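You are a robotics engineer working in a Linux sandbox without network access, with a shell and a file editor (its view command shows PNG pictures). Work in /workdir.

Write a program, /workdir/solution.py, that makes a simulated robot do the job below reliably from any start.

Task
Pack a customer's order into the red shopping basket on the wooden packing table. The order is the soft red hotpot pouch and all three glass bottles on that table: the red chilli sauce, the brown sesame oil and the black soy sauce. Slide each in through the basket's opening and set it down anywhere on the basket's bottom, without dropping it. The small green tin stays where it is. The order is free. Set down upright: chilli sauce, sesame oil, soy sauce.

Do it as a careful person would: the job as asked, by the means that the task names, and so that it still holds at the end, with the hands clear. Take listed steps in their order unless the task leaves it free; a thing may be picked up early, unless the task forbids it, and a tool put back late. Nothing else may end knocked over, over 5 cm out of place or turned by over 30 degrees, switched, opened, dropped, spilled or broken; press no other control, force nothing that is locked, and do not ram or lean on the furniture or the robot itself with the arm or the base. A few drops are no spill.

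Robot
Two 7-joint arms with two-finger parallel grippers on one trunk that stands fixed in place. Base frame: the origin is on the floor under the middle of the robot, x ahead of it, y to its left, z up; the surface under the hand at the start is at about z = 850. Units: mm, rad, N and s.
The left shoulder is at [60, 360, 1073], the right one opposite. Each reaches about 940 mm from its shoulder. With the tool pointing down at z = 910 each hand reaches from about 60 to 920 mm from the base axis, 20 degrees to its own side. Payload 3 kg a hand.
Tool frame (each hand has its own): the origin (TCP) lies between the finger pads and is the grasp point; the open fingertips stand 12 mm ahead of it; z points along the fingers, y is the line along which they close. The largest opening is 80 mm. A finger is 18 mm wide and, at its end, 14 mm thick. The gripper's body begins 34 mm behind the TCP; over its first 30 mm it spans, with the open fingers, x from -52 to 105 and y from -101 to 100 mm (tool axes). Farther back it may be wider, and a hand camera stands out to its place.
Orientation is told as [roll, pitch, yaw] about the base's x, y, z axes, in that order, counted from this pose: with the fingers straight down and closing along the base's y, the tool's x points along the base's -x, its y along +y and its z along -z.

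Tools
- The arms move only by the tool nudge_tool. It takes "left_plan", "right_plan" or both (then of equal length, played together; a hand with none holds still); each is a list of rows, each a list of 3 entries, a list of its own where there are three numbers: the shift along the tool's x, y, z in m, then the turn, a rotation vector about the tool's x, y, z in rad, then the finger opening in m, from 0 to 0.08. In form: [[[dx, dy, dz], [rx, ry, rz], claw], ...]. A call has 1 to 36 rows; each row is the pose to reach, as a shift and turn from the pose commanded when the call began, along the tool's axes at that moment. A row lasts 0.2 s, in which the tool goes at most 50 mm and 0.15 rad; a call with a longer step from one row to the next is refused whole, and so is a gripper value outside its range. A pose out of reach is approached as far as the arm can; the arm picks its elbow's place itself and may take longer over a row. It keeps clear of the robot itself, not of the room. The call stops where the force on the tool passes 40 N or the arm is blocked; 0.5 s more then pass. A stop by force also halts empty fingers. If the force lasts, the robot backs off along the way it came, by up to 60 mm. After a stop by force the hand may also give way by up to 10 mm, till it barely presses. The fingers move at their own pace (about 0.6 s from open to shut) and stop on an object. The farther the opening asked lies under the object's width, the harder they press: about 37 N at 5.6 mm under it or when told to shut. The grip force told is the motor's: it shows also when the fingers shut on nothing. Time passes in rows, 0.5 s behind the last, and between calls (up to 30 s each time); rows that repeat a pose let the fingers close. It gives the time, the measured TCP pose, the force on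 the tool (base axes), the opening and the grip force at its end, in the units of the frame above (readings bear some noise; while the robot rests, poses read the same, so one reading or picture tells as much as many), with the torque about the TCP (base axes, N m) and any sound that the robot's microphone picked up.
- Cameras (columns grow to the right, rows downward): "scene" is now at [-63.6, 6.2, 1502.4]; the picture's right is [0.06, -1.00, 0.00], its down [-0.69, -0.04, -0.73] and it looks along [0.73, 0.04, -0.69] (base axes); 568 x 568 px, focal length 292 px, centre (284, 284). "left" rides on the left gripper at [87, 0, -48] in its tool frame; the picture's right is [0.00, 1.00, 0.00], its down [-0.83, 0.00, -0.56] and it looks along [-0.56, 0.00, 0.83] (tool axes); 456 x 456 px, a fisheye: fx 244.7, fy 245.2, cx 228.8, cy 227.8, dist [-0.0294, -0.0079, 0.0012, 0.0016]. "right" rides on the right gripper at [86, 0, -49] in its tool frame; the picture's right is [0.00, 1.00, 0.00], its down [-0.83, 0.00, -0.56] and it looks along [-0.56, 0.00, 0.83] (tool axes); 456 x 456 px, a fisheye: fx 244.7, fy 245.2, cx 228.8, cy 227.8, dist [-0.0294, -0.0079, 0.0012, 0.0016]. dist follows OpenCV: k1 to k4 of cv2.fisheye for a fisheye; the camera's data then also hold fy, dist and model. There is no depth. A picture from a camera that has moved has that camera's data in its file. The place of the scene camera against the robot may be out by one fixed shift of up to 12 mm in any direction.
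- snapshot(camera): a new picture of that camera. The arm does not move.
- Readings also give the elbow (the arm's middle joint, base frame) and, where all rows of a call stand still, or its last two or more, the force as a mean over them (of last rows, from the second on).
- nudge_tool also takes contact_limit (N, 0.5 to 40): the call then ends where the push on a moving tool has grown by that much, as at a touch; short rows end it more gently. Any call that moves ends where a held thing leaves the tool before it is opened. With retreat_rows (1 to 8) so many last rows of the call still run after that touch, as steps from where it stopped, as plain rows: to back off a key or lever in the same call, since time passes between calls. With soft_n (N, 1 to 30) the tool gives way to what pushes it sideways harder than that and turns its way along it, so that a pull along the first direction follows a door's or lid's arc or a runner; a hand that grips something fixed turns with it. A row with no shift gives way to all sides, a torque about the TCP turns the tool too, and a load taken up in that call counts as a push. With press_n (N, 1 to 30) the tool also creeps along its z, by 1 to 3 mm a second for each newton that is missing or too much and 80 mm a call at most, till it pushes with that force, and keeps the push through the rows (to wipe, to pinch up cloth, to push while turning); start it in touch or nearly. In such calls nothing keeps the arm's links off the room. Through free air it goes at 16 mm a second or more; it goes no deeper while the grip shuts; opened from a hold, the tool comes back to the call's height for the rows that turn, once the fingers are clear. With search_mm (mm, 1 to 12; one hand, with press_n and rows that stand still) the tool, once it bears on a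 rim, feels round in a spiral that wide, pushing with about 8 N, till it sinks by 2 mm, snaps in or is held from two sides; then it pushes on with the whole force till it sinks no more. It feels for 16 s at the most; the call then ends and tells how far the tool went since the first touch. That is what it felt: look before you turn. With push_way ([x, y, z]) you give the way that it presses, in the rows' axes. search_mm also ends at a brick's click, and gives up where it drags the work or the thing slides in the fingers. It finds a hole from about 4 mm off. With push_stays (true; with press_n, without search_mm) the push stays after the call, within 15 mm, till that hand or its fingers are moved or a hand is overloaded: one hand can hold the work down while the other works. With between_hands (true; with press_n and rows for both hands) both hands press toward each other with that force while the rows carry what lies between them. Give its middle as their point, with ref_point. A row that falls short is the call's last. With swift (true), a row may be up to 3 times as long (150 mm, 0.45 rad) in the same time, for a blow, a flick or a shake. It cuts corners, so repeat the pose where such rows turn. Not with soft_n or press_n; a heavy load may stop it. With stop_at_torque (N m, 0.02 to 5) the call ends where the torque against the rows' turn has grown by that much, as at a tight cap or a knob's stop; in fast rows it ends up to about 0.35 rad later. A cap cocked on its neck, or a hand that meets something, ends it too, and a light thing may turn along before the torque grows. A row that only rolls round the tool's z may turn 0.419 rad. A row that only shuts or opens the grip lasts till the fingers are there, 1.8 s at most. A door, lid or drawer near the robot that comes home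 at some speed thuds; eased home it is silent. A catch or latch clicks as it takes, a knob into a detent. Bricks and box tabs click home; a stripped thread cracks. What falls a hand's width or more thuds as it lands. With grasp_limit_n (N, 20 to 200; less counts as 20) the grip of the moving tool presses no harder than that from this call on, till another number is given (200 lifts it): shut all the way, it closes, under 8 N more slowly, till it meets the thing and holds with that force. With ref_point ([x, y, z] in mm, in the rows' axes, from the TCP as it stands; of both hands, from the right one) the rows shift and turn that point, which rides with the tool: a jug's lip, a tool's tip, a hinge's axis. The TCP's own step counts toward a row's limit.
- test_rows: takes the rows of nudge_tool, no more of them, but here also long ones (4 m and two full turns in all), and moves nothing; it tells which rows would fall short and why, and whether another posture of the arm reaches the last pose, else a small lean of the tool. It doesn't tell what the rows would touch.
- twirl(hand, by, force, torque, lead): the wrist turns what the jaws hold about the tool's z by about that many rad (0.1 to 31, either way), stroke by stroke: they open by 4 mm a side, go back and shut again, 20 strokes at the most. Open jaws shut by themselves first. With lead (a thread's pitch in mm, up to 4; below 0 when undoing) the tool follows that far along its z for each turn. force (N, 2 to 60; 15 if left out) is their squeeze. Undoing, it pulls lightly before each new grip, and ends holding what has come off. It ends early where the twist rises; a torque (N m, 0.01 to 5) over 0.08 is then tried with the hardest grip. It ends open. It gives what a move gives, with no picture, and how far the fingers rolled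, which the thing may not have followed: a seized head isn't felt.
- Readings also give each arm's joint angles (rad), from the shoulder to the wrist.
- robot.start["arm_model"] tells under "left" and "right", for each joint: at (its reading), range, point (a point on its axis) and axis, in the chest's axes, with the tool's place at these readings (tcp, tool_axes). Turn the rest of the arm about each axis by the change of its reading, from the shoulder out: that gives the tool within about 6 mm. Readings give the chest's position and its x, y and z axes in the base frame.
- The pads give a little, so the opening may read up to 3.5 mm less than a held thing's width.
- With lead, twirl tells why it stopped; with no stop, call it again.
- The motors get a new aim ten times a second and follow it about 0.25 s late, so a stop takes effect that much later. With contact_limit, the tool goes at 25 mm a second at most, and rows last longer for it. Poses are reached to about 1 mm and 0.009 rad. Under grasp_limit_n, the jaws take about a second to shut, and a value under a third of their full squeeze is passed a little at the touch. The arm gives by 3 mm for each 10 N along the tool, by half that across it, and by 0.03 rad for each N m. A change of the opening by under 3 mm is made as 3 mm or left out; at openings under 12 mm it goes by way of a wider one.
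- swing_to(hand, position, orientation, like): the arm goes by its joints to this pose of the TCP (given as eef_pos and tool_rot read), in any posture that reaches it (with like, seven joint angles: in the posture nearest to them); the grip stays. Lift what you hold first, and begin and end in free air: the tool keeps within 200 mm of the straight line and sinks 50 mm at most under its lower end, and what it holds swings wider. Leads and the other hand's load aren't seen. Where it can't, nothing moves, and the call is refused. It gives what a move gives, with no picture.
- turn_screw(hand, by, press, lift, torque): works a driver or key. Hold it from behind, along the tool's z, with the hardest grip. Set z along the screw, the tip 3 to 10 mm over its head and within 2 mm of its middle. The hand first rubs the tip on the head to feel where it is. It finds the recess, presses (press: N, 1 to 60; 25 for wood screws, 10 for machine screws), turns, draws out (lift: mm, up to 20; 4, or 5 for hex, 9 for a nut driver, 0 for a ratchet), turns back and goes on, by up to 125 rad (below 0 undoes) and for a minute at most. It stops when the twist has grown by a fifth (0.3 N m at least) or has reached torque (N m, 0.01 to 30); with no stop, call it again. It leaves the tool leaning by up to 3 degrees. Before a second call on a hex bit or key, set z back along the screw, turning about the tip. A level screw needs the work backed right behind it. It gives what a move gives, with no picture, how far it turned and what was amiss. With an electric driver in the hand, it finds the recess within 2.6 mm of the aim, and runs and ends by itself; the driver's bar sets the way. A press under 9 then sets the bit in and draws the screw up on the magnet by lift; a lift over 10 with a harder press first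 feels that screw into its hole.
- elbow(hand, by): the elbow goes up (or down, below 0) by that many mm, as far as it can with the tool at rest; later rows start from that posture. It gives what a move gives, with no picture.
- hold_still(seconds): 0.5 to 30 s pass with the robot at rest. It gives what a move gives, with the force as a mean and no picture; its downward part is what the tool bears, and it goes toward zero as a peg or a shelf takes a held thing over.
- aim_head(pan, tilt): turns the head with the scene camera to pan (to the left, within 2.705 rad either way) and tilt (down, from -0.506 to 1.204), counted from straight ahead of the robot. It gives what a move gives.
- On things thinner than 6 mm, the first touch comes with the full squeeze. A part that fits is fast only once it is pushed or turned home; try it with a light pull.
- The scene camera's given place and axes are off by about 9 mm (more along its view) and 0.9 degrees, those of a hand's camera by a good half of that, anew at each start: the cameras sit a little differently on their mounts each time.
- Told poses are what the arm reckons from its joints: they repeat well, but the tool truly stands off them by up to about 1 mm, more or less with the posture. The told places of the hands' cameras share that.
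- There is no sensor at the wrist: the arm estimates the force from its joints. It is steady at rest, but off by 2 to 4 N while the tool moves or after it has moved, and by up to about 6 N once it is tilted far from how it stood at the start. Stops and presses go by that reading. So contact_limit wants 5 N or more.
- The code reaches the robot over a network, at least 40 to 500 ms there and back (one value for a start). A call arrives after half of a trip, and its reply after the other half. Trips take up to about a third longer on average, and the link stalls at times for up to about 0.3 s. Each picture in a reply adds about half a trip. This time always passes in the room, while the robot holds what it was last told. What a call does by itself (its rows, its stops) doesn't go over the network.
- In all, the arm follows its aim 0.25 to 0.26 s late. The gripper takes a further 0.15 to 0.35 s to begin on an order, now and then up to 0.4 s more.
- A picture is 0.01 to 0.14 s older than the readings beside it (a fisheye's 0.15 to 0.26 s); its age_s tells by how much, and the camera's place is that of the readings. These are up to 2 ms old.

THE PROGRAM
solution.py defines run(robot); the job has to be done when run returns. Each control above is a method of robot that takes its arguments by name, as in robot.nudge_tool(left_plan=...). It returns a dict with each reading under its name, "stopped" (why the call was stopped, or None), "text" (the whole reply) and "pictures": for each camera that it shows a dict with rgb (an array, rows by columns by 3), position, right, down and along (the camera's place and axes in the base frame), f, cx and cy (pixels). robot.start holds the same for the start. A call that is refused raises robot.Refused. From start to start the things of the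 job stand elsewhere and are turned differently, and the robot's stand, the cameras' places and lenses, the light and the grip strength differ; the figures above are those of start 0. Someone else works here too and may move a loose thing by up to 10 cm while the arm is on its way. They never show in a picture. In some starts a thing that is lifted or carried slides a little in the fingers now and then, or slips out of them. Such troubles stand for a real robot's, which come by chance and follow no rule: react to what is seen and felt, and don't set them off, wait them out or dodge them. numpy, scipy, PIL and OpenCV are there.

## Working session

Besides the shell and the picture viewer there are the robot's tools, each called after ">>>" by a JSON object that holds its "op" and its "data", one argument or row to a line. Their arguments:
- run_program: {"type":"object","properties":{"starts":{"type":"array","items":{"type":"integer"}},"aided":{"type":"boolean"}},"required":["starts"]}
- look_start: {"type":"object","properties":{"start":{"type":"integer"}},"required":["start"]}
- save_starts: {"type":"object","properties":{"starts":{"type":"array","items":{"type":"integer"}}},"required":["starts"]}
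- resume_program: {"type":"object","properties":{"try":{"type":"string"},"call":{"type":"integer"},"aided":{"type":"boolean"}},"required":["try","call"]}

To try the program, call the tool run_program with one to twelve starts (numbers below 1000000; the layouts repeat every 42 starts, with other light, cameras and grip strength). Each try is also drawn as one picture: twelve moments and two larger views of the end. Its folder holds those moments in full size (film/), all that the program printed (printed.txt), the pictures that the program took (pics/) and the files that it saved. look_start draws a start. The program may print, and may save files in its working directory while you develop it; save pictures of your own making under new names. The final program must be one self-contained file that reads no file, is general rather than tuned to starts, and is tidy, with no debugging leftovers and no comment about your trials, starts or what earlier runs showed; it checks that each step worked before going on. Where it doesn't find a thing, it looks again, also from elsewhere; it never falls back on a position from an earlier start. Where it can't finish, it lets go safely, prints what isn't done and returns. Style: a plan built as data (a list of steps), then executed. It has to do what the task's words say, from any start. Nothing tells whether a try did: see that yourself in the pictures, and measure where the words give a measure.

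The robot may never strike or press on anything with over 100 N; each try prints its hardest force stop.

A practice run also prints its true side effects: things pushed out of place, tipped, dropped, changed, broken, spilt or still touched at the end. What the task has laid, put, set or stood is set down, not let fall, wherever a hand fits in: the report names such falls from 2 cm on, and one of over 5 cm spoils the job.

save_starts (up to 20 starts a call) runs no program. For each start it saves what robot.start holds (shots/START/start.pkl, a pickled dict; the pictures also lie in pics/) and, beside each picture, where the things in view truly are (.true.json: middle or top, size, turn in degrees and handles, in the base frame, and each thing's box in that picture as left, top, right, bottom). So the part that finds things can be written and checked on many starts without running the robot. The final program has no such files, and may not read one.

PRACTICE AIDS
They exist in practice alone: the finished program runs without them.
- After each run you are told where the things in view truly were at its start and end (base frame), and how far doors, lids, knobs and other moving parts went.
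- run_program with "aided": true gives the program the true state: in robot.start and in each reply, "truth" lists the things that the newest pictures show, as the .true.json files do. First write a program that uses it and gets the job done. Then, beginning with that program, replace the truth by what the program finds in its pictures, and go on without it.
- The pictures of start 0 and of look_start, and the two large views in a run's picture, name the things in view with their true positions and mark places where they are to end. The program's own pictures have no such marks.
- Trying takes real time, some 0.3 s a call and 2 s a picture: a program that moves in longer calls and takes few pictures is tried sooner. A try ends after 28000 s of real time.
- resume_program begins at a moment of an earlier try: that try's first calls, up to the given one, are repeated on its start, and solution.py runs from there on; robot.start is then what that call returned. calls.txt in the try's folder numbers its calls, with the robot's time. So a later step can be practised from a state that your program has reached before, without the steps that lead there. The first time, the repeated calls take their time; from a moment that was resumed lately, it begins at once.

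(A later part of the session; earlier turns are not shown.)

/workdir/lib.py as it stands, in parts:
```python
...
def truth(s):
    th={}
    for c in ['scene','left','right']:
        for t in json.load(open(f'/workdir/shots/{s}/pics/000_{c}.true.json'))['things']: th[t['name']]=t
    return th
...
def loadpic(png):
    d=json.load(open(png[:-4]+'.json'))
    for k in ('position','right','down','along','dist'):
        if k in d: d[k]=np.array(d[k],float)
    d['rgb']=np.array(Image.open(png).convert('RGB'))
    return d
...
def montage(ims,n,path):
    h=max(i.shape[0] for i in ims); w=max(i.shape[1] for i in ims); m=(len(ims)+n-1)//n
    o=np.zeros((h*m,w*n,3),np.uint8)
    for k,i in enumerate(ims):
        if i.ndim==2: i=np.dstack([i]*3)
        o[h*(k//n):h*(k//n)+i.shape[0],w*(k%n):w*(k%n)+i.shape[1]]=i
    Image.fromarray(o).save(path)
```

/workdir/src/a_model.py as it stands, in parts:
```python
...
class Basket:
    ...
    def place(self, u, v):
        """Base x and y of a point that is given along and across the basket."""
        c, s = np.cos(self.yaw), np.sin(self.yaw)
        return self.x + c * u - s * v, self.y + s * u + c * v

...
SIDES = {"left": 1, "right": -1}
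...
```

```bash
cd /workdir; cat runs/007*/out.txt | grep short | sort | uniq -c | head -5; python3 - <<'E'
from lib import *
ims=[]
for s in (26,29):
  fs=sorted(glob.glob(f'runs/007_start{s}/pics/*left.png'))[1:]+sorted(glob.glob(f'runs/007_start{s}/pics/*right.png'))[-3:]
  for f in fs:
    im=cv2.resize(loadpic(f)['rgb'],(330,330),interpolation=cv2.INTER_AREA); cv2.putText(im,f.split('/')[-1],(5,15),0,.5,(255,255,0)); ims.append(im)
montage(ims,5,'v/a.png')
E
```

```text
(no output)
```

View /workdir/v/a.png

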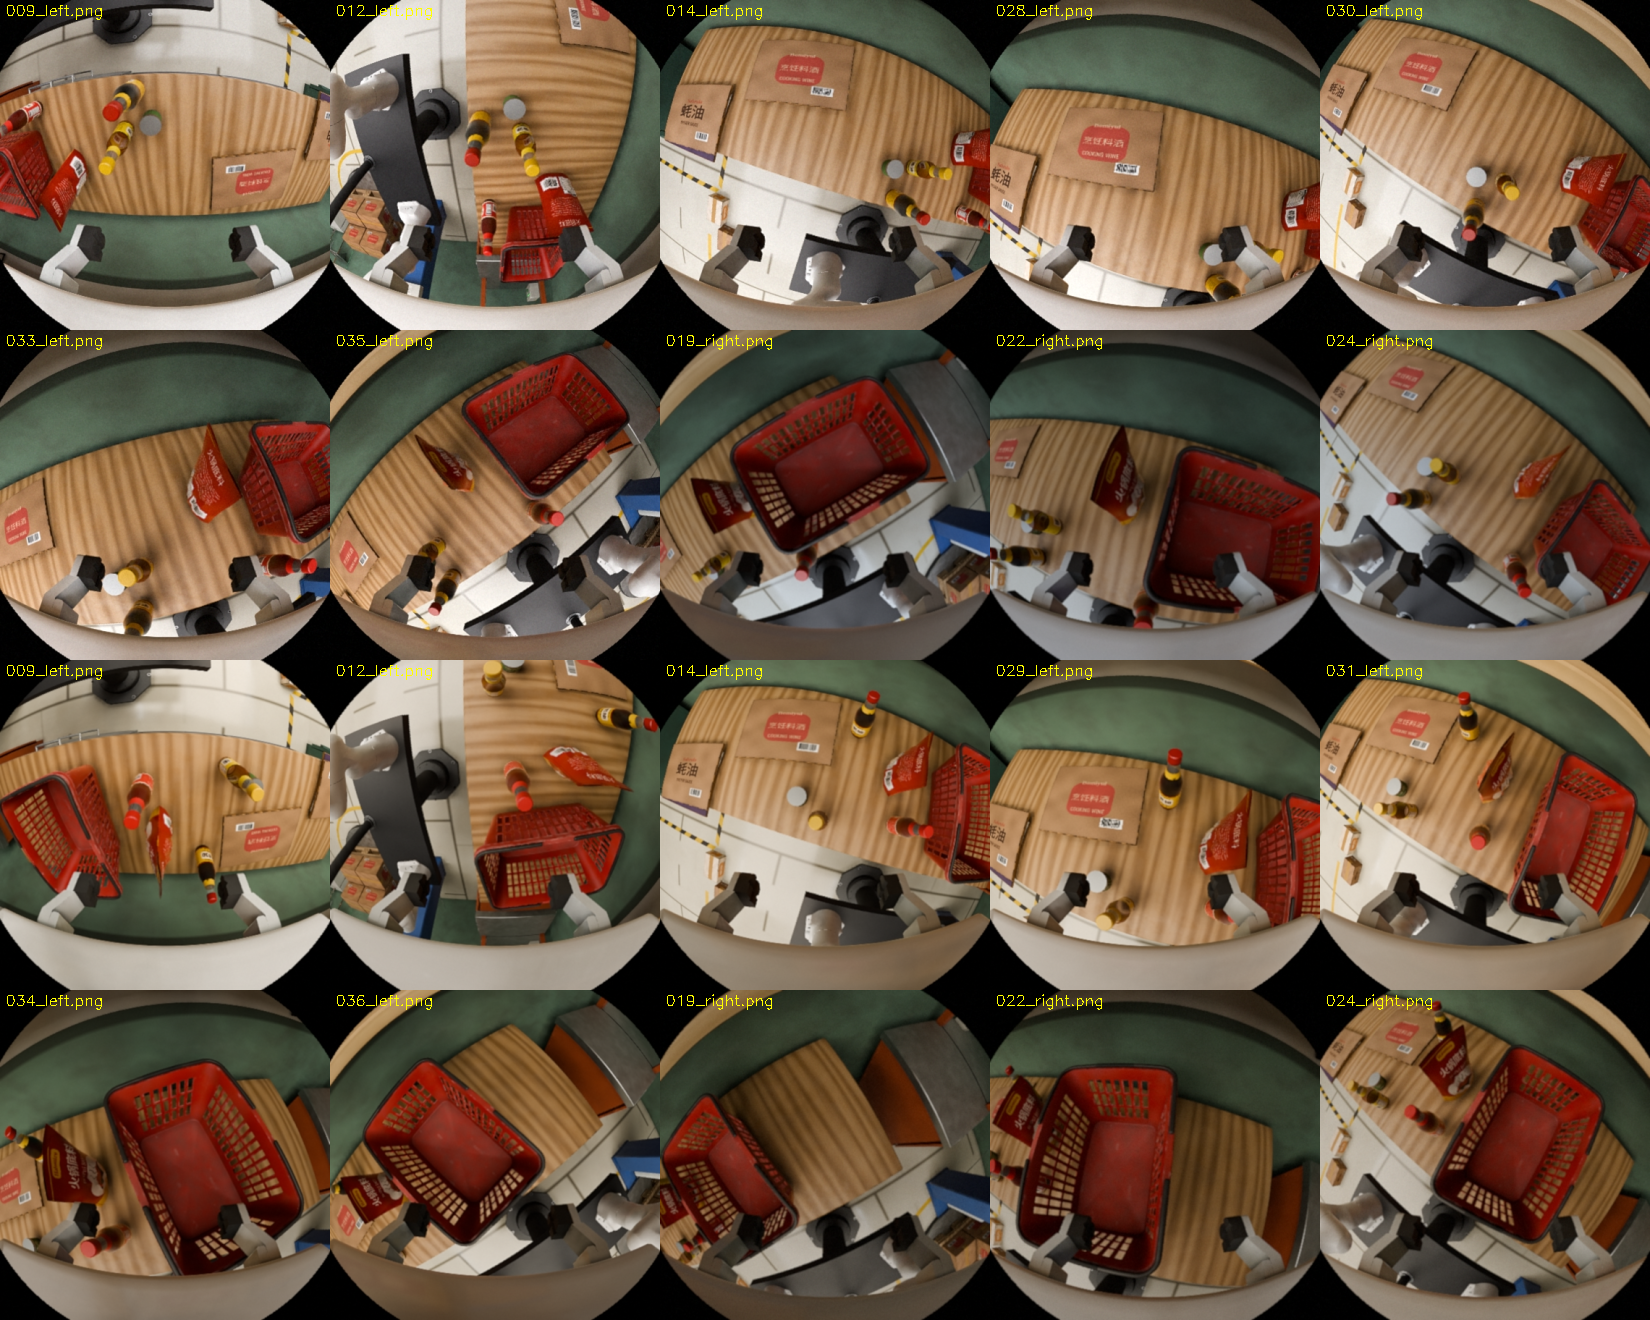

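```bash
cd /workdir; cat > src/b_see.py <<'E'


# ------------------------------------------------------------------ the hand cameras

class View:
    """A picture of a hand camera. Its mount (turn and shift, in its own axes) corrects its told place."""

    def __init__(self, hand, picture, mount):
        self.hand, self.picture, self.mount = hand, picture, mount
        self.rgb = np.ascontiguousarray(picture["rgb"])
        self.focal = np.array([picture["f"], picture["fy"]])
        self.centre = np.array([picture["cx"], picture["cy"]])

    def frame(self, mount=None):
        """The camera's position, and its axes as columns."""
        mount = self.mount if mount is None else mount
        axes = np.transpose([self.picture[key] for key in ("right", "down", "along")])
        return self.picture["position"] + axes @ mount[3:], axes @ Rotation.from_rotvec(mount[:3]).as_matrix()

    def stretch(self, angle):
        return 1 + angle ** 2 * np.polyval(np.flip(self.picture["dist"]), angle ** 2)

    def pixels(self, points):
        position, axes = self.frame()
        local = (points - position) @ axes
        aside = np.hypot(local[..., 0], local[..., 1]) + 1e-9
        angle = np.minimum(np.arctan2(aside, local[..., 2]), 1.5)
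        return self.centre + self.focal * local[..., :2] * (angle * self.stretch(angle) / aside)[..., None]

    def bearings(self, pixels):
        """The directions of pixels in the camera's own axes."""
        flat = (pixels - self.centre) / self.focal
        radius = angle = np.linalg.norm(flat, axis=-1, keepdims=True) + 1e-9
        for _ in range(5):
            angle = radius / self.stretch(angle)
        return np.concatenate([flat * np.sin(angle) / radius, np.cos(angle)], axis=-1)

    def on_level(self, pixels, z):
        position, axes = self.frame()
        rays = self.bearings(pixels) @ axes.T
        return position + rays * (z - position[2]) / rays[..., 2:]

    def sample(self, image, points):
        """The image's values where points (at least two axes of them) are seen."""
        pixels = self.pixels(points).astype(np.float32)
        values = cv2.remap(image, pixels.reshape(len(pixels), -1, 2), None, cv2.INTER_LINEAR)
        return values.reshape(points.shape[:-1] + image.shape[2:])

    @property
    def free(self):
        """The pixels that show the room and not the hand or the lens's border."""
        rows, columns = np.indices(self.rgb.shape[:2])
        aside, down = np.abs(columns - self.centre[0]), rows - self.centre[1]
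        body = down > 162 - 0.0011 * aside ** 2
        fingers = (down > 45) & (aside > 72) & (aside < 95 + 0.95 * down)
        return (~body & ~fingers & (np.hypot(aside, down) < 245)).astype(np.uint8)


def features(view):
    """Bearings and descriptors of marks in the picture, as they look from straight above."""
    position, _ = view.frame()
    points = np.stack(np.meshgrid(np.arange(-520, 520, 2.0), np.arange(520, -520, -2.0), [-520.0]), -1)[:, :, 0]
    points = points + position + (120, 0, 0)
    grey = cv2.createCLAHE(2.0, (6, 6)).apply(view.sample(view.rgb[..., 1].copy(), points))
    mask = cv2.erode(view.sample(view.free, points), np.ones((9, 9)))
    marks, descriptors = cv2.SIFT_create(1500, contrastThreshold=0.015, enable_precise_upscale=True
                                         ).detectAndCompute(grey, mask)
    spots = np.array([mark.pt for mark in marks])
    places = points[0, 0] + np.c_[2 * spots[:, 0], -2 * spots[:, 1], np.zeros(len(spots))]
    return view.bearings(view.pixels(places)), descriptors


def calibrate(views):
    """Correct the hand cameras' mounts so that rays to the same mark meet."""
    marks, pairs = [features(view) for view in views], []
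    for i, j in itertools.combinations(range(len(views)), 2):
        matches = [(a.queryIdx, a.trainIdx) for a, b in cv2.BFMatcher().knnMatch(marks[i][1], marks[j][1], 2)
                   if a.distance < 0.75 * b.distance]
        if matches:
            first, second = np.transpose(matches)
            pairs.append((i, j, marks[i][0][first], marks[j][0][second]))

    def misses(values):
        mounts = dict(zip(SIDES, values.reshape(2, 6) * MOUNT_SPREAD))
        frames, angles = [view.frame(mounts[view.hand]) for view in views], []
        for i, j, first, second in pairs:
            base, first, second = frames[j][0] - frames[i][0], first @ frames[i][1].T, second @ frames[j][1].T
            across = np.cross(base, first), np.cross(base, second)
            angles.append(np.sum(across[0] * second, axis=1) / np.linalg.norm(np.hstack(across), axis=1))
        return np.concatenate(angles)

    values = np.zeros(12)
    for gate in (0.04, 0.012, 0.005, 0.004):
        kept = np.abs(misses(values)) < gate
        values = least_squares(lambda v: np.r_[misses(v)[kept] * 3 / gate, 0.5 * v], values, loss="soft_l1").x
    for view in views:
        view.mount[:] = dict(zip(SIDES, values.reshape(2, 6) * MOUNT_SPREAD))[view.hand]
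    return int(kept.sum())


MOUNT_SPREAD = np.array([0.007, 0.007, 0.007, 3.5, 3.5, 3.5])
E
cat > ts.py <<'E'
import sys,time,os
os.environ['OMP_NUM_THREADS']=os.environ['OPENBLAS_NUM_THREADS']='1'
from lib import truth,start,pickle,montage,glob,Image
exec(open('src/a_model.py').read()+open('src/b_see.py').read())
np.set_printoptions(precision=2,suppress=True,linewidth=170)
NAMES={'chilli sauce':'chilli sauce bottle','soy sauce':'soy sauce bottle','sesame oil':'sesame oil bottle','pouch':'hotpot base pouch','tin':'mint tin'}
def load7(s):
    st,l=pickle.load(open(f'runs/007_start{s}/log.pkl','rb')); M={h:np.zeros(6) for h in SIDES}
    return [View(h,r['pictures'][h],M[h]) for t,r in l if t=='snap' for h in r['pictures'] if h!='scene'],M
def grid(x,y,z,w,st):
    a=np.arange(w,-w-1e-6,-st); return np.stack(np.broadcast_arrays(x+a[:,None],y+a[None,:],z),-1)
E
cat > t3.py <<'E'
from ts import *
rows=[];cal={}
for s in (0,4,9,14,25,26,29):
    V,M=load7(s); t=time.time(); n=calibrate(V); cal[s]=M
    print(s,n,'%.1fs'%(time.time()-t),*[np.r_[np.degrees(M[h][:3]),M[h][3:]] for h in SIDES])
    c=truth(s)['chilli sauce bottle']['centre']; ims=[]
    for v in V:
        im=v.sample(v.rgb,grid(c[0],c[1],1100.,30,.5)).copy(); cv2.circle(im,(60,60),32,(0,255,255),1); ims.append(im)
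    rows+=ims
montage(rows,14,'v/a.png'); pickle.dump(cal,open('cal7.pkl','wb'))
E
python3 t3.py
```

```text
0 1409 4.4s [-0.51  0.51  0.32  1.52  8.    2.95] [-0.19 -0.23 -0.14 -3.41  3.23  2.74]
4 1486 3.6s [-0.03  0.08 -0.17 -0.87 -6.42 -3.  ] [-0.37  0.33  0.26 -0.05 -4.53  4.14]
9 1223 4.9s [-0.02  0.23 -0.08  0.88  5.69  3.96] [-0.64  0.24  0.11 -0.11  0.3   2.48]
14 1092 4.0s [ -0.2    1.02  -0.2   -0.02   2.09 -12.34] [ 0.5   1.    0.58 -2.    2.21 -2.34]
25 1508 3.9s [-0.06  0.69 -0.02  3.65  0.81 -6.32] [ 0.24  0.13  0.37 -3.21  0.34  3.5 ]
26 1365 4.0s [ 0.17 -0.1  -0.11 -0.26 -4.86 -1.06] [ 0.35  0.1  -0.23  1.27 -2.96 -4.71]
29 1149 3.8s [ 0.08 -0.07 -0.    5.53  1.08 -8.99] [ 0.21  0.15 -0.91 -2.35 -3.59  1.06]
```

View /workdir/v/a.png

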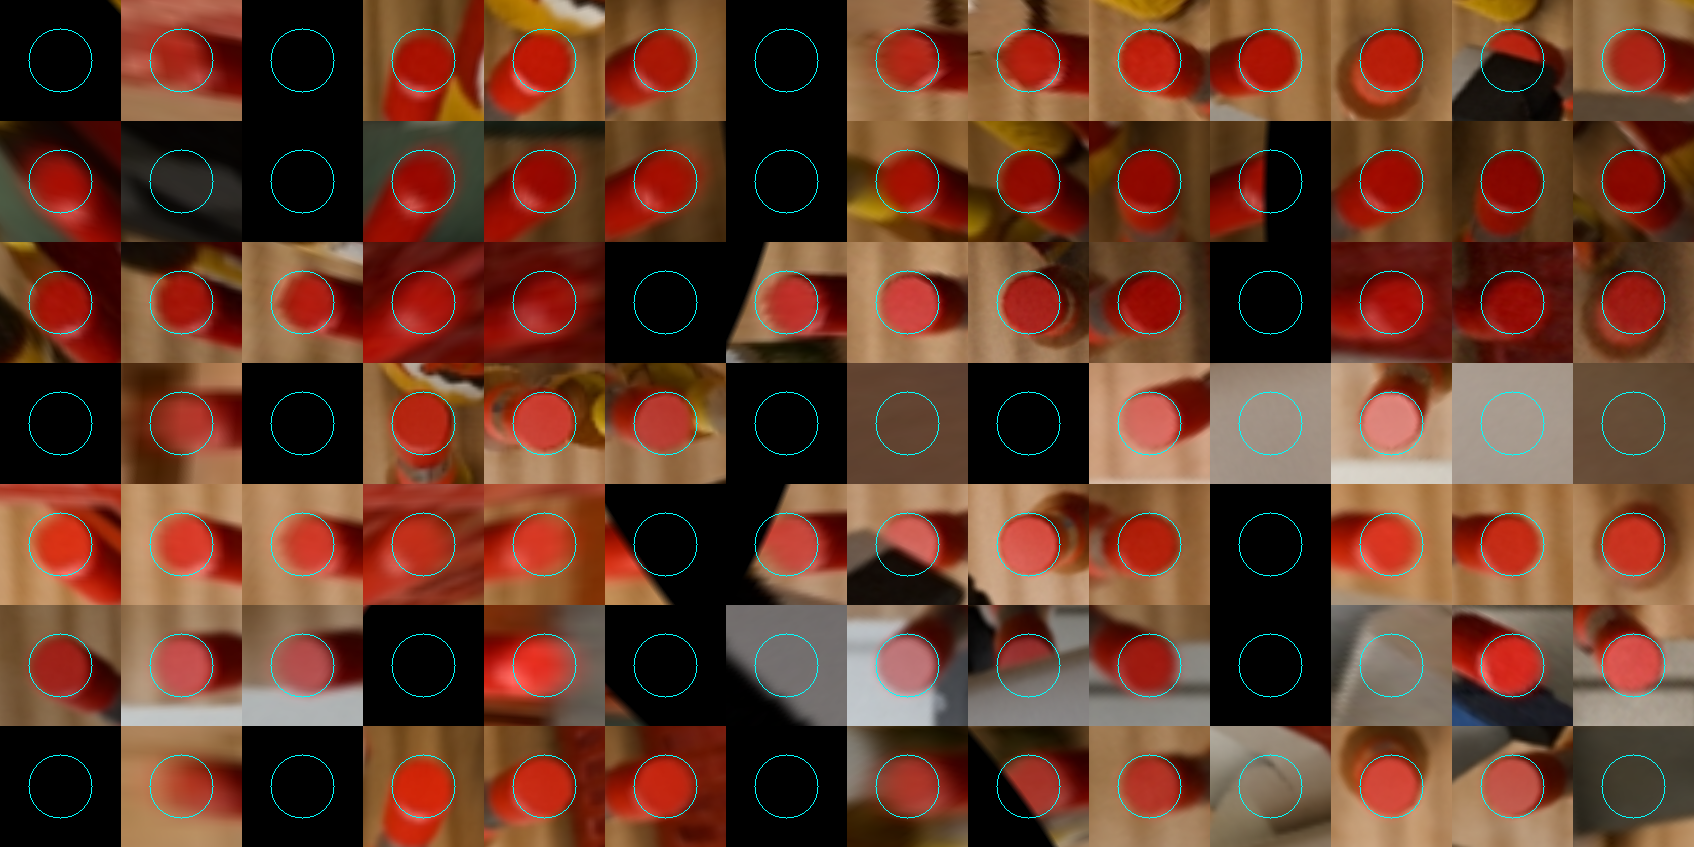

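```bash
cd /workdir && ls -la . src && cat src/a_model.py
```

```text
.:
total 88
drwxr-xr-x  8 agent agent 4096 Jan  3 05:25 .
drwxr-xr-x 22 root  root  4096 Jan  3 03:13 ..
-rw-r--r--  1 agent agent 2198 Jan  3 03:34 base.py
-rw-r--r--  1 agent agent 1295 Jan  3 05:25 cal7.pkl
-rw-r--r--  1 agent agent 1650 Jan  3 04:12 dbg.py
-rw-r--r--  1 agent agent  991 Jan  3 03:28 kin.py
-rw-r--r--  1 agent agent 2088 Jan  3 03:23 lib.py
-rw-r--r--  1 agent agent  280 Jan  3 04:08 p0.txt
-rw-r--r--  1 agent agent  455 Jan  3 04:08 p1.txt
drwxr-xr-x  2 agent agent 4096 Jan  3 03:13 pics
drwxr-xr-x 14 agent agent 4096 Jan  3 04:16 runs
drwxr-xr-x 32 agent agent 4096 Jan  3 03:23 shots
-rw-r--r--  1 agent agent  534 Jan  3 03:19 show.py
-rw-r--r--  1 agent agent 3131 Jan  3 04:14 solution.py
drwxr-xr-x  2 agent agent 4096 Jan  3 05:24 src
drwxr-xr-x  3 agent agent 4096 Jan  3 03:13 start0
-rw-r--r--  1 agent agent 1157 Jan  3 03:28 t1.py
-rw-r--r--  1 agent agent 1423 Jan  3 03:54 t2.py
-rw-r--r--  1 agent agent  486 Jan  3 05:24 t3.py
-rw-r--r--  1 agent agent 1275 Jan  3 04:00 tp.py
-rw-r--r--  1 agent agent  760 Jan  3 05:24 ts.py
drwxr-xr-x  2 agent agent 4096 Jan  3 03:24 v

src:
total 44
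drwxr-xr-x 2 agent agent  4096 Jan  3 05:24 .
drwxr-xr-x 8 agent agent  4096 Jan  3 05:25 ..
-rw-r--r-- 1 agent agent 13724 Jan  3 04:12 a_model.py
-rw-r--r-- 1 agent agent  5027 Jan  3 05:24 b_see.py
-rw-r--r-- 1 agent agent 11067 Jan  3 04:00 c_plan.py
"""Pack the hotpot pouch and the three bottles into the shopping basket.

The hand cameras survey the table. From that picture of the scene a plan is built, a list of trips
that each carry one thing, and the trips are executed and checked one by one. Things are gripped at
their tops with the hand leaning back, camera uppermost, so that the wrist passes under the shelf.

Units are mm and rad, in the base frame. A pose is [x, y, z, heading, lean]: the fingers point along
the heading, leaning that far from straight down, and they close horizontally.
"""
import itertools
from dataclasses import dataclass, replace

import cv2
import numpy as np
from scipy import ndimage
from scipy.optimize import least_squares
from scipy.spatial.transform import Rotation

# ------------------------------------------------------------------ furniture and things

TABLE_Z = 850.0
TABLE_DEPTH = 620.0
SHELF_Z = 1355.0            # underside of the shelf over the table
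SHELF_DEPTH = 265.0         # from the table's back edge to the shelf's front edge
FLOOR_Z = 854.0             # the basket's bottom, inside
RIM_Z = 1090.0              # top of the folded handles on the basket's rim
FLOOR_HALF = np.array([166.0, 101.0])
RIM_HALF = np.array([215.0, 150.0])
CARRY_Z = 1368.0            # at this height a carried thing passes over all others


@dataclass(frozen=True)
class Kind:
    """The shape of a thing (a stadium-shaped section at each height) and how it is gripped."""
    height: float
    half_length: float
    levels: tuple
    radii: tuple
    grip_height: float = 0.0
    opening: float = 0.0
    held_gap: tuple = ()


TALL_BOTTLE = Kind(250, 0, (0, 140, 195), (32, 32, 17), 236, 58, (25, 38))
KINDS = {
    "chilli sauce": TALL_BOTTLE,
    "soy sauce": TALL_BOTTLE,
    "sesame oil": Kind(235, 0, (0, 130, 185), (29, 29, 17), 222, 58, (25, 38)),
    "pouch": Kind(270, 80, (0, 100, 200, 270), (42, 42, 20, 12), 252, 58, (0.7, 16)),
    "tin": Kind(66, 0, (0, 66), (31, 31)),
}
ORDER = ("chilli sauce", "soy sauce", "sesame oil", "pouch")


@dataclass(frozen=True)
class Thing:
    """An upright thing on the table or, if packed, in the basket."""
    name: str
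    x: float
    y: float
    yaw: float = 0.0
    packed: bool = False

    @property
    def kind(self):
        return KINDS[self.name]

    @property
    def xy(self):
        return np.array([self.x, self.y])

    @property
    def foot(self):
        return FLOOR_Z if self.packed else TABLE_Z

    def distance(self, points):
        """Signed distance of points from the thing's surface."""
        kind = self.kind
        u, v = to_frame(points, self.x, self.y, self.yaw)
        height = points[..., 2] - self.foot
        radius = np.interp(height, kind.levels, kind.radii)
        u = np.maximum(np.abs(u) - np.maximum(kind.half_length - radius, 0), 0)
        return corner(np.sqrt(u * u + v * v) - radius, height - kind.height)


@dataclass(frozen=True)
class Basket:
    x: float
    y: float
    yaw: float

    def place(self, u, v):
        """Base x and y of a point that is given along and across the basket."""
        c, s = np.cos(self.yaw), np.sin(self.yaw)
        return self.x + c * u - s * v, self.y + s * u + c * v

    def outside(self, points, half, radius=40.0):
        """Signed distance, seen from above, from a rounded rectangle round the basket's middle."""
        u, v = to_frame(points, self.x, self.y, self.yaw)
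        return corner(np.abs(u) - half[0] + radius, np.abs(v) - half[1] + radius) - radius

    def distance(self, points):
        """Signed distance of points from the basket's walls and rim."""
        z = points[..., 2]
        flare = np.interp(z, (FLOOR_Z, 1060, 1075), (3, 38, 38))
        half_thickness = np.interp(z, (1040, 1060), (3, 12))
        side = np.abs(self.outside(points, FLOOR_HALF) - flare) - half_thickness
        return corner(side, z - RIM_Z)


@dataclass(frozen=True)
class Scene:
    back: float             # x of the table's back edge
    basket: Basket
    things: tuple

    @property
    def shelf(self):
        return self.back - SHELF_DEPTH

    def get(self, name):
        return next((thing for thing in self.things if thing.name == name), None)

    def without(self, name):
        return replace(self, things=tuple(thing for thing in self.things if thing.name != name))

    def having(self, thing):
        return replace(self, things=self.without(thing.name).things + (thing,))

    def clearance(self, points, radii):
        """The free space round each of the spheres."""
        x, y, z = points[..., 0], points[..., 1], points[..., 2]
        bracket = np.maximum(0.87 * (SHELF_Z - z) - 0.5 * (x - self.shelf - 20), y + 290)
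        free = np.minimum(np.minimum(corner(self.shelf - x, SHELF_Z - z), bracket), self.back - x)
        low = z - radii < TABLE_Z + 310
        if low.any():
            near = points[low]
            distances = [body.distance(near) for body in self.things + (self.basket,)]
            free[low] = np.minimum(free[low], np.min(distances, axis=0))
        return free - radii


def corner(a, b):
    """Signed distance from the quadrant a < 0, b < 0."""
    outer = np.sqrt(np.maximum(a, 0) ** 2 + np.maximum(b, 0) ** 2)
    return outer + np.minimum(np.maximum(a, b), 0)


def to_frame(points, x, y, yaw):
    c, s = float(np.cos(yaw)), float(np.sin(yaw))
    dx, dy = points[..., 0] - float(x), points[..., 1] - float(y)
    return c * dx + s * dy, c * dy - s * dx


def unit(vectors):
    vectors = np.asarray(vectors, float)
    return vectors / np.linalg.norm(vectors, axis=-1, keepdims=True)


def half_turn(angle):
    """The angle, modulo half a turn, that is nearest to zero."""
    return (angle + np.pi / 2) % np.pi - np.pi / 2


def body_spheres(kind):
    """Spheres (along, across, up, radius) that fill a thing, counted from where it is gripped."""
    spheres = []
    for height in np.arange(40, kind.grip_height - 20, 40):
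        radius = np.interp(height, kind.levels, kind.radii)
        reach = max(kind.half_length - radius, 0)
        spheres += [(u, 0, height, radius) for u in np.unique(np.linspace(-reach, reach, 4))]
    radius = kind.radii[0] - 10
    for angle in np.arange(8) * np.pi / 4:
        spheres.append((max(kind.half_length - 10, radius) * np.cos(angle), radius * np.sin(angle), 10, 10))
    if kind.half_length:
        spheres += [(u, 0, kind.height - 12, 12) for u in (-68, 68)]
    return np.array(spheres) - (0, 0, kind.grip_height, 0)


# ------------------------------------------------------------------ the arms

SIDES = {"left": 1, "right": -1}
FINGERS_DOWN = np.diag([-1.0, 1.0, -1.0])       # tool axes at roll, pitch, yaw = 0
HOME_LEAN = np.radians(30)
HOME_JOINTS = (-0.25, -0.54, 0.0, 2.0, 0.0, 1.17, -3.1)
ELBOW_STRAIGHT = 0.47       # joint 4 of a fully stretched arm
OTHER_SIDE = 370.0          # a hand keeps this side of the other one, which waits at home

# (x, y, z, radius) in the tool frame: the gripper's body, the block under it, the camera, the wrist.
HAND_SPHERES = np.array(
    [(-9, y, -44, 11) for y in np.linspace(-91, 91, 13)]
    + [(9, y, -44, 11) for y in np.linspace(-91, 91, 5)]
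    + [(0, y, -86, 32) for y in np.linspace(-72, 72, 5)]
    + [(-42, y, -54, 13) for y in (-6, 6)] + [(-36, 0, -76, 21), (88, 0, -66, 23), (55, 0, -75, 15)]
    + [(0, 0, z, 56) for z in (-130, -165, -200, -225, -250)])
# (back from the wrist along the forearm, towards the forearm's side plate, radius)
FOREARM_SPHERES = np.array([(320, 0, 62), (260, 0, 62), (205, 20, 58), (150, 72, 42), (100, 86, 42),
                            (50, 88, 44), (0, 84, 54), (0, 40, 56), (0, -5, 56)])


def home(hand):
    return np.array([500.0, SIDES[hand] * 500.0, CARRY_Z, SIDES[hand] * 0.3, HOME_LEAN])


def attitude(pose):
    """The tool's axes, as columns, at one pose or at an array of them."""
    ca, sa, ct, st = np.cos(pose[..., 3]), np.sin(pose[..., 3]), np.cos(pose[..., 4]), np.sin(pose[..., 4])
    rows = [[ct * ca, sa, st * ca], [ct * sa, -ca, st * sa], [st, np.zeros_like(st), -ct]]
    return np.stack([np.stack(row, axis=-1) for row in rows], axis=-2)


def subdivide(vias, step, turn):
    """The poses along straight legs between vias (..., K, 5), without the first via."""
    poses = []
    for k in range(vias.shape[-2] - 1):
        first, leg = vias[..., k, :], vias[..., k + 1, :] - vias[..., k, :]
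        count = max(np.linalg.norm(leg[..., :3], axis=-1).max() / step,
                    np.linalg.norm(leg[..., 3:], axis=-1).max() / turn)
        count = max(int(np.ceil(count)), 1)
        poses += [first + leg * (i + 1) / count for i in range(count)]
    return np.stack(poses, axis=-2)


class Arm:
    """Kinematics and body of one arm. All methods work on batches of postures."""

    def __init__(self, hand, model, chest):
        self.hand, self.side = hand, SIDES[hand]
        self.zero, self.range = np.array(model["at"]), np.array(model["range"])
        self.points, self.axes = np.array(model["point"]) + chest, unit(model["axis"])
        self.tcp = np.array(model["tcp"]) + chest
        self.tool = Rotation.from_matrix(np.transpose(model["tool_axes"])).as_matrix()
        self.skews = [np.cross(np.eye(3), axis) for axis in self.axes]
        self.home_joints = np.array([HOME_JOINTS])
        for _ in range(12):
            self.home_joints = self.advance(self.home_joints, home(hand)[None])
        self.home_joints = self.home_joints[0]

    def bearing(self, x, y):
        return np.arctan2(y - self.points[0, 1], x - self.points[0, 0])

    def chain(self, joints):
        """The TCP, the tool's axes, and a point on and the axis of each joint."""
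        turn, shift, points, axes = np.tile(np.eye(3), (len(joints), 1, 1)), 0.0, [], []
        for angle, point, axis, skew in zip((joints - self.zero).T, self.points, self.axes, self.skews):
            points.append(turn @ point + shift)
            axes.append(turn @ axis)
            angle = angle[:, None, None]
            turn = turn @ (np.eye(3) + np.sin(angle) * skew + (1 - np.cos(angle)) * (skew @ skew))
            shift = points[-1] - turn @ point
        return turn @ self.tcp + shift, turn @ self.tool, np.stack(points, 1), np.stack(axes, 1)

    def advance(self, joints, poses):
        """One step towards the poses by the least joint motion, which is how the robot moves."""
        tcp, tool, points, axes = self.chain(joints)
        jacobian = np.concatenate([np.cross(axes, tcp[:, None] - points) / 1000, axes], axis=2)
        error = np.concatenate([(poses[:, :3] - tcp) / 1000,
                                np.cross(tool, attitude(poses), axis=1).sum(axis=2) / 2], axis=1)
        normal = jacobian.transpose(0, 2, 1) @ jacobian + 1e-4 * np.eye(6)
        return joints + np.clip((jacobian @ np.linalg.solve(normal, error[..., None]))[..., 0], -0.5, 0.5)

    def follow(self, joints, poses):
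        """The postures (N, S, 7) through which the arm follows poses (N, S, 5)."""
        joints, postures = np.broadcast_to(joints, (len(poses), 7)), []
        for k in range(poses.shape[1]):
            joints = self.advance(joints, poses[:, k])
            postures.append(joints)
        return np.stack(postures, axis=1)

    def posture(self, poses):
        """The postures in which the arm arrives at poses (N, 5) from home."""
        vias = np.stack([np.broadcast_to(home(self.hand), poses.shape), poses, poses, poses], axis=1)
        return self.follow(self.home_joints, subdivide(vias, 70, 0.2))[:, -1]

    def margin(self, scene, postures, poses, load=None):
        """For each posture the least room, in mm, to the scene and to the limits of the arm."""
        shape, joints, poses = postures.shape[:-1], postures.reshape(-1, 7), poses.reshape(-1, 5)
        tcp, _, points, axes = self.chain(joints)
        wrist = points[:, 4]
        ahead = axes[:, 4] * np.sign(np.sum(axes[:, 4] * (wrist - points[:, 3]), axis=1))[:, None]
        forearm = (wrist[:, None] - ahead[:, None] * FOREARM_SPHERES[:, :1]
                   - self.side * axes[:, 5, None] * FOREARM_SPHERES[:, 1:2])
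        gap = 16 if load else 29
        fingers = [(0, side * (gap + y), z, r) for side in (-1, 1) for y, z, r in ((7, 2, 11), (14, -20, 14))]
        hand = np.vstack([HAND_SPHERES, fingers])
        centres = [forearm, poses[:, None, :3] + hand[:, :3] @ attitude(poses).transpose(0, 2, 1)]
        radii = [FOREARM_SPHERES[:, 2], hand[:, 3]]
        if load:
            body = body_spheres(load)
            upright = attitude(poses * (1, 1, 1, 1, 0)) * (1, 1, -1)
            centres.append(poses[:, None, :3] + body[:, :3] @ upright.transpose(0, 2, 1))
            radii.append(body[:, 3])
        centres = np.concatenate(centres, axis=1).astype(np.float32)
        radii = np.concatenate(radii).astype(np.float32)
        limits = np.minimum(joints - self.range[:, 0], self.range[:, 1] - joints).min(axis=1)
        margins = [scene.clearance(centres, radii).min(axis=1),
                   (self.side * centres[..., 1] - radii).min(axis=1) + OTHER_SIDE,
                   100 * limits, 50 * (joints[:, 3] - ELBOW_STRAIGHT),
                   100 - 5 * np.linalg.norm(tcp - poses[:, :3], axis=1)]
        return np.min(margins, axis=0).reshape(shape)

    def trace(self, scene, joints, vias, load=None):
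        """The least margin along each of the paths (N, K, 5), and the postures at their ends."""
        poses = subdivide(vias, 25, 0.12)
        postures = self.follow(joints, poses)
        margins = self.margin(scene, postures, poses, load).min(axis=1)
        swing = np.abs(np.diff(postures, axis=1, prepend=postures[:, :1])).max(axis=(1, 2))
        return np.minimum(margins, 100 * (0.45 - swing)), postures[:, -1]
```

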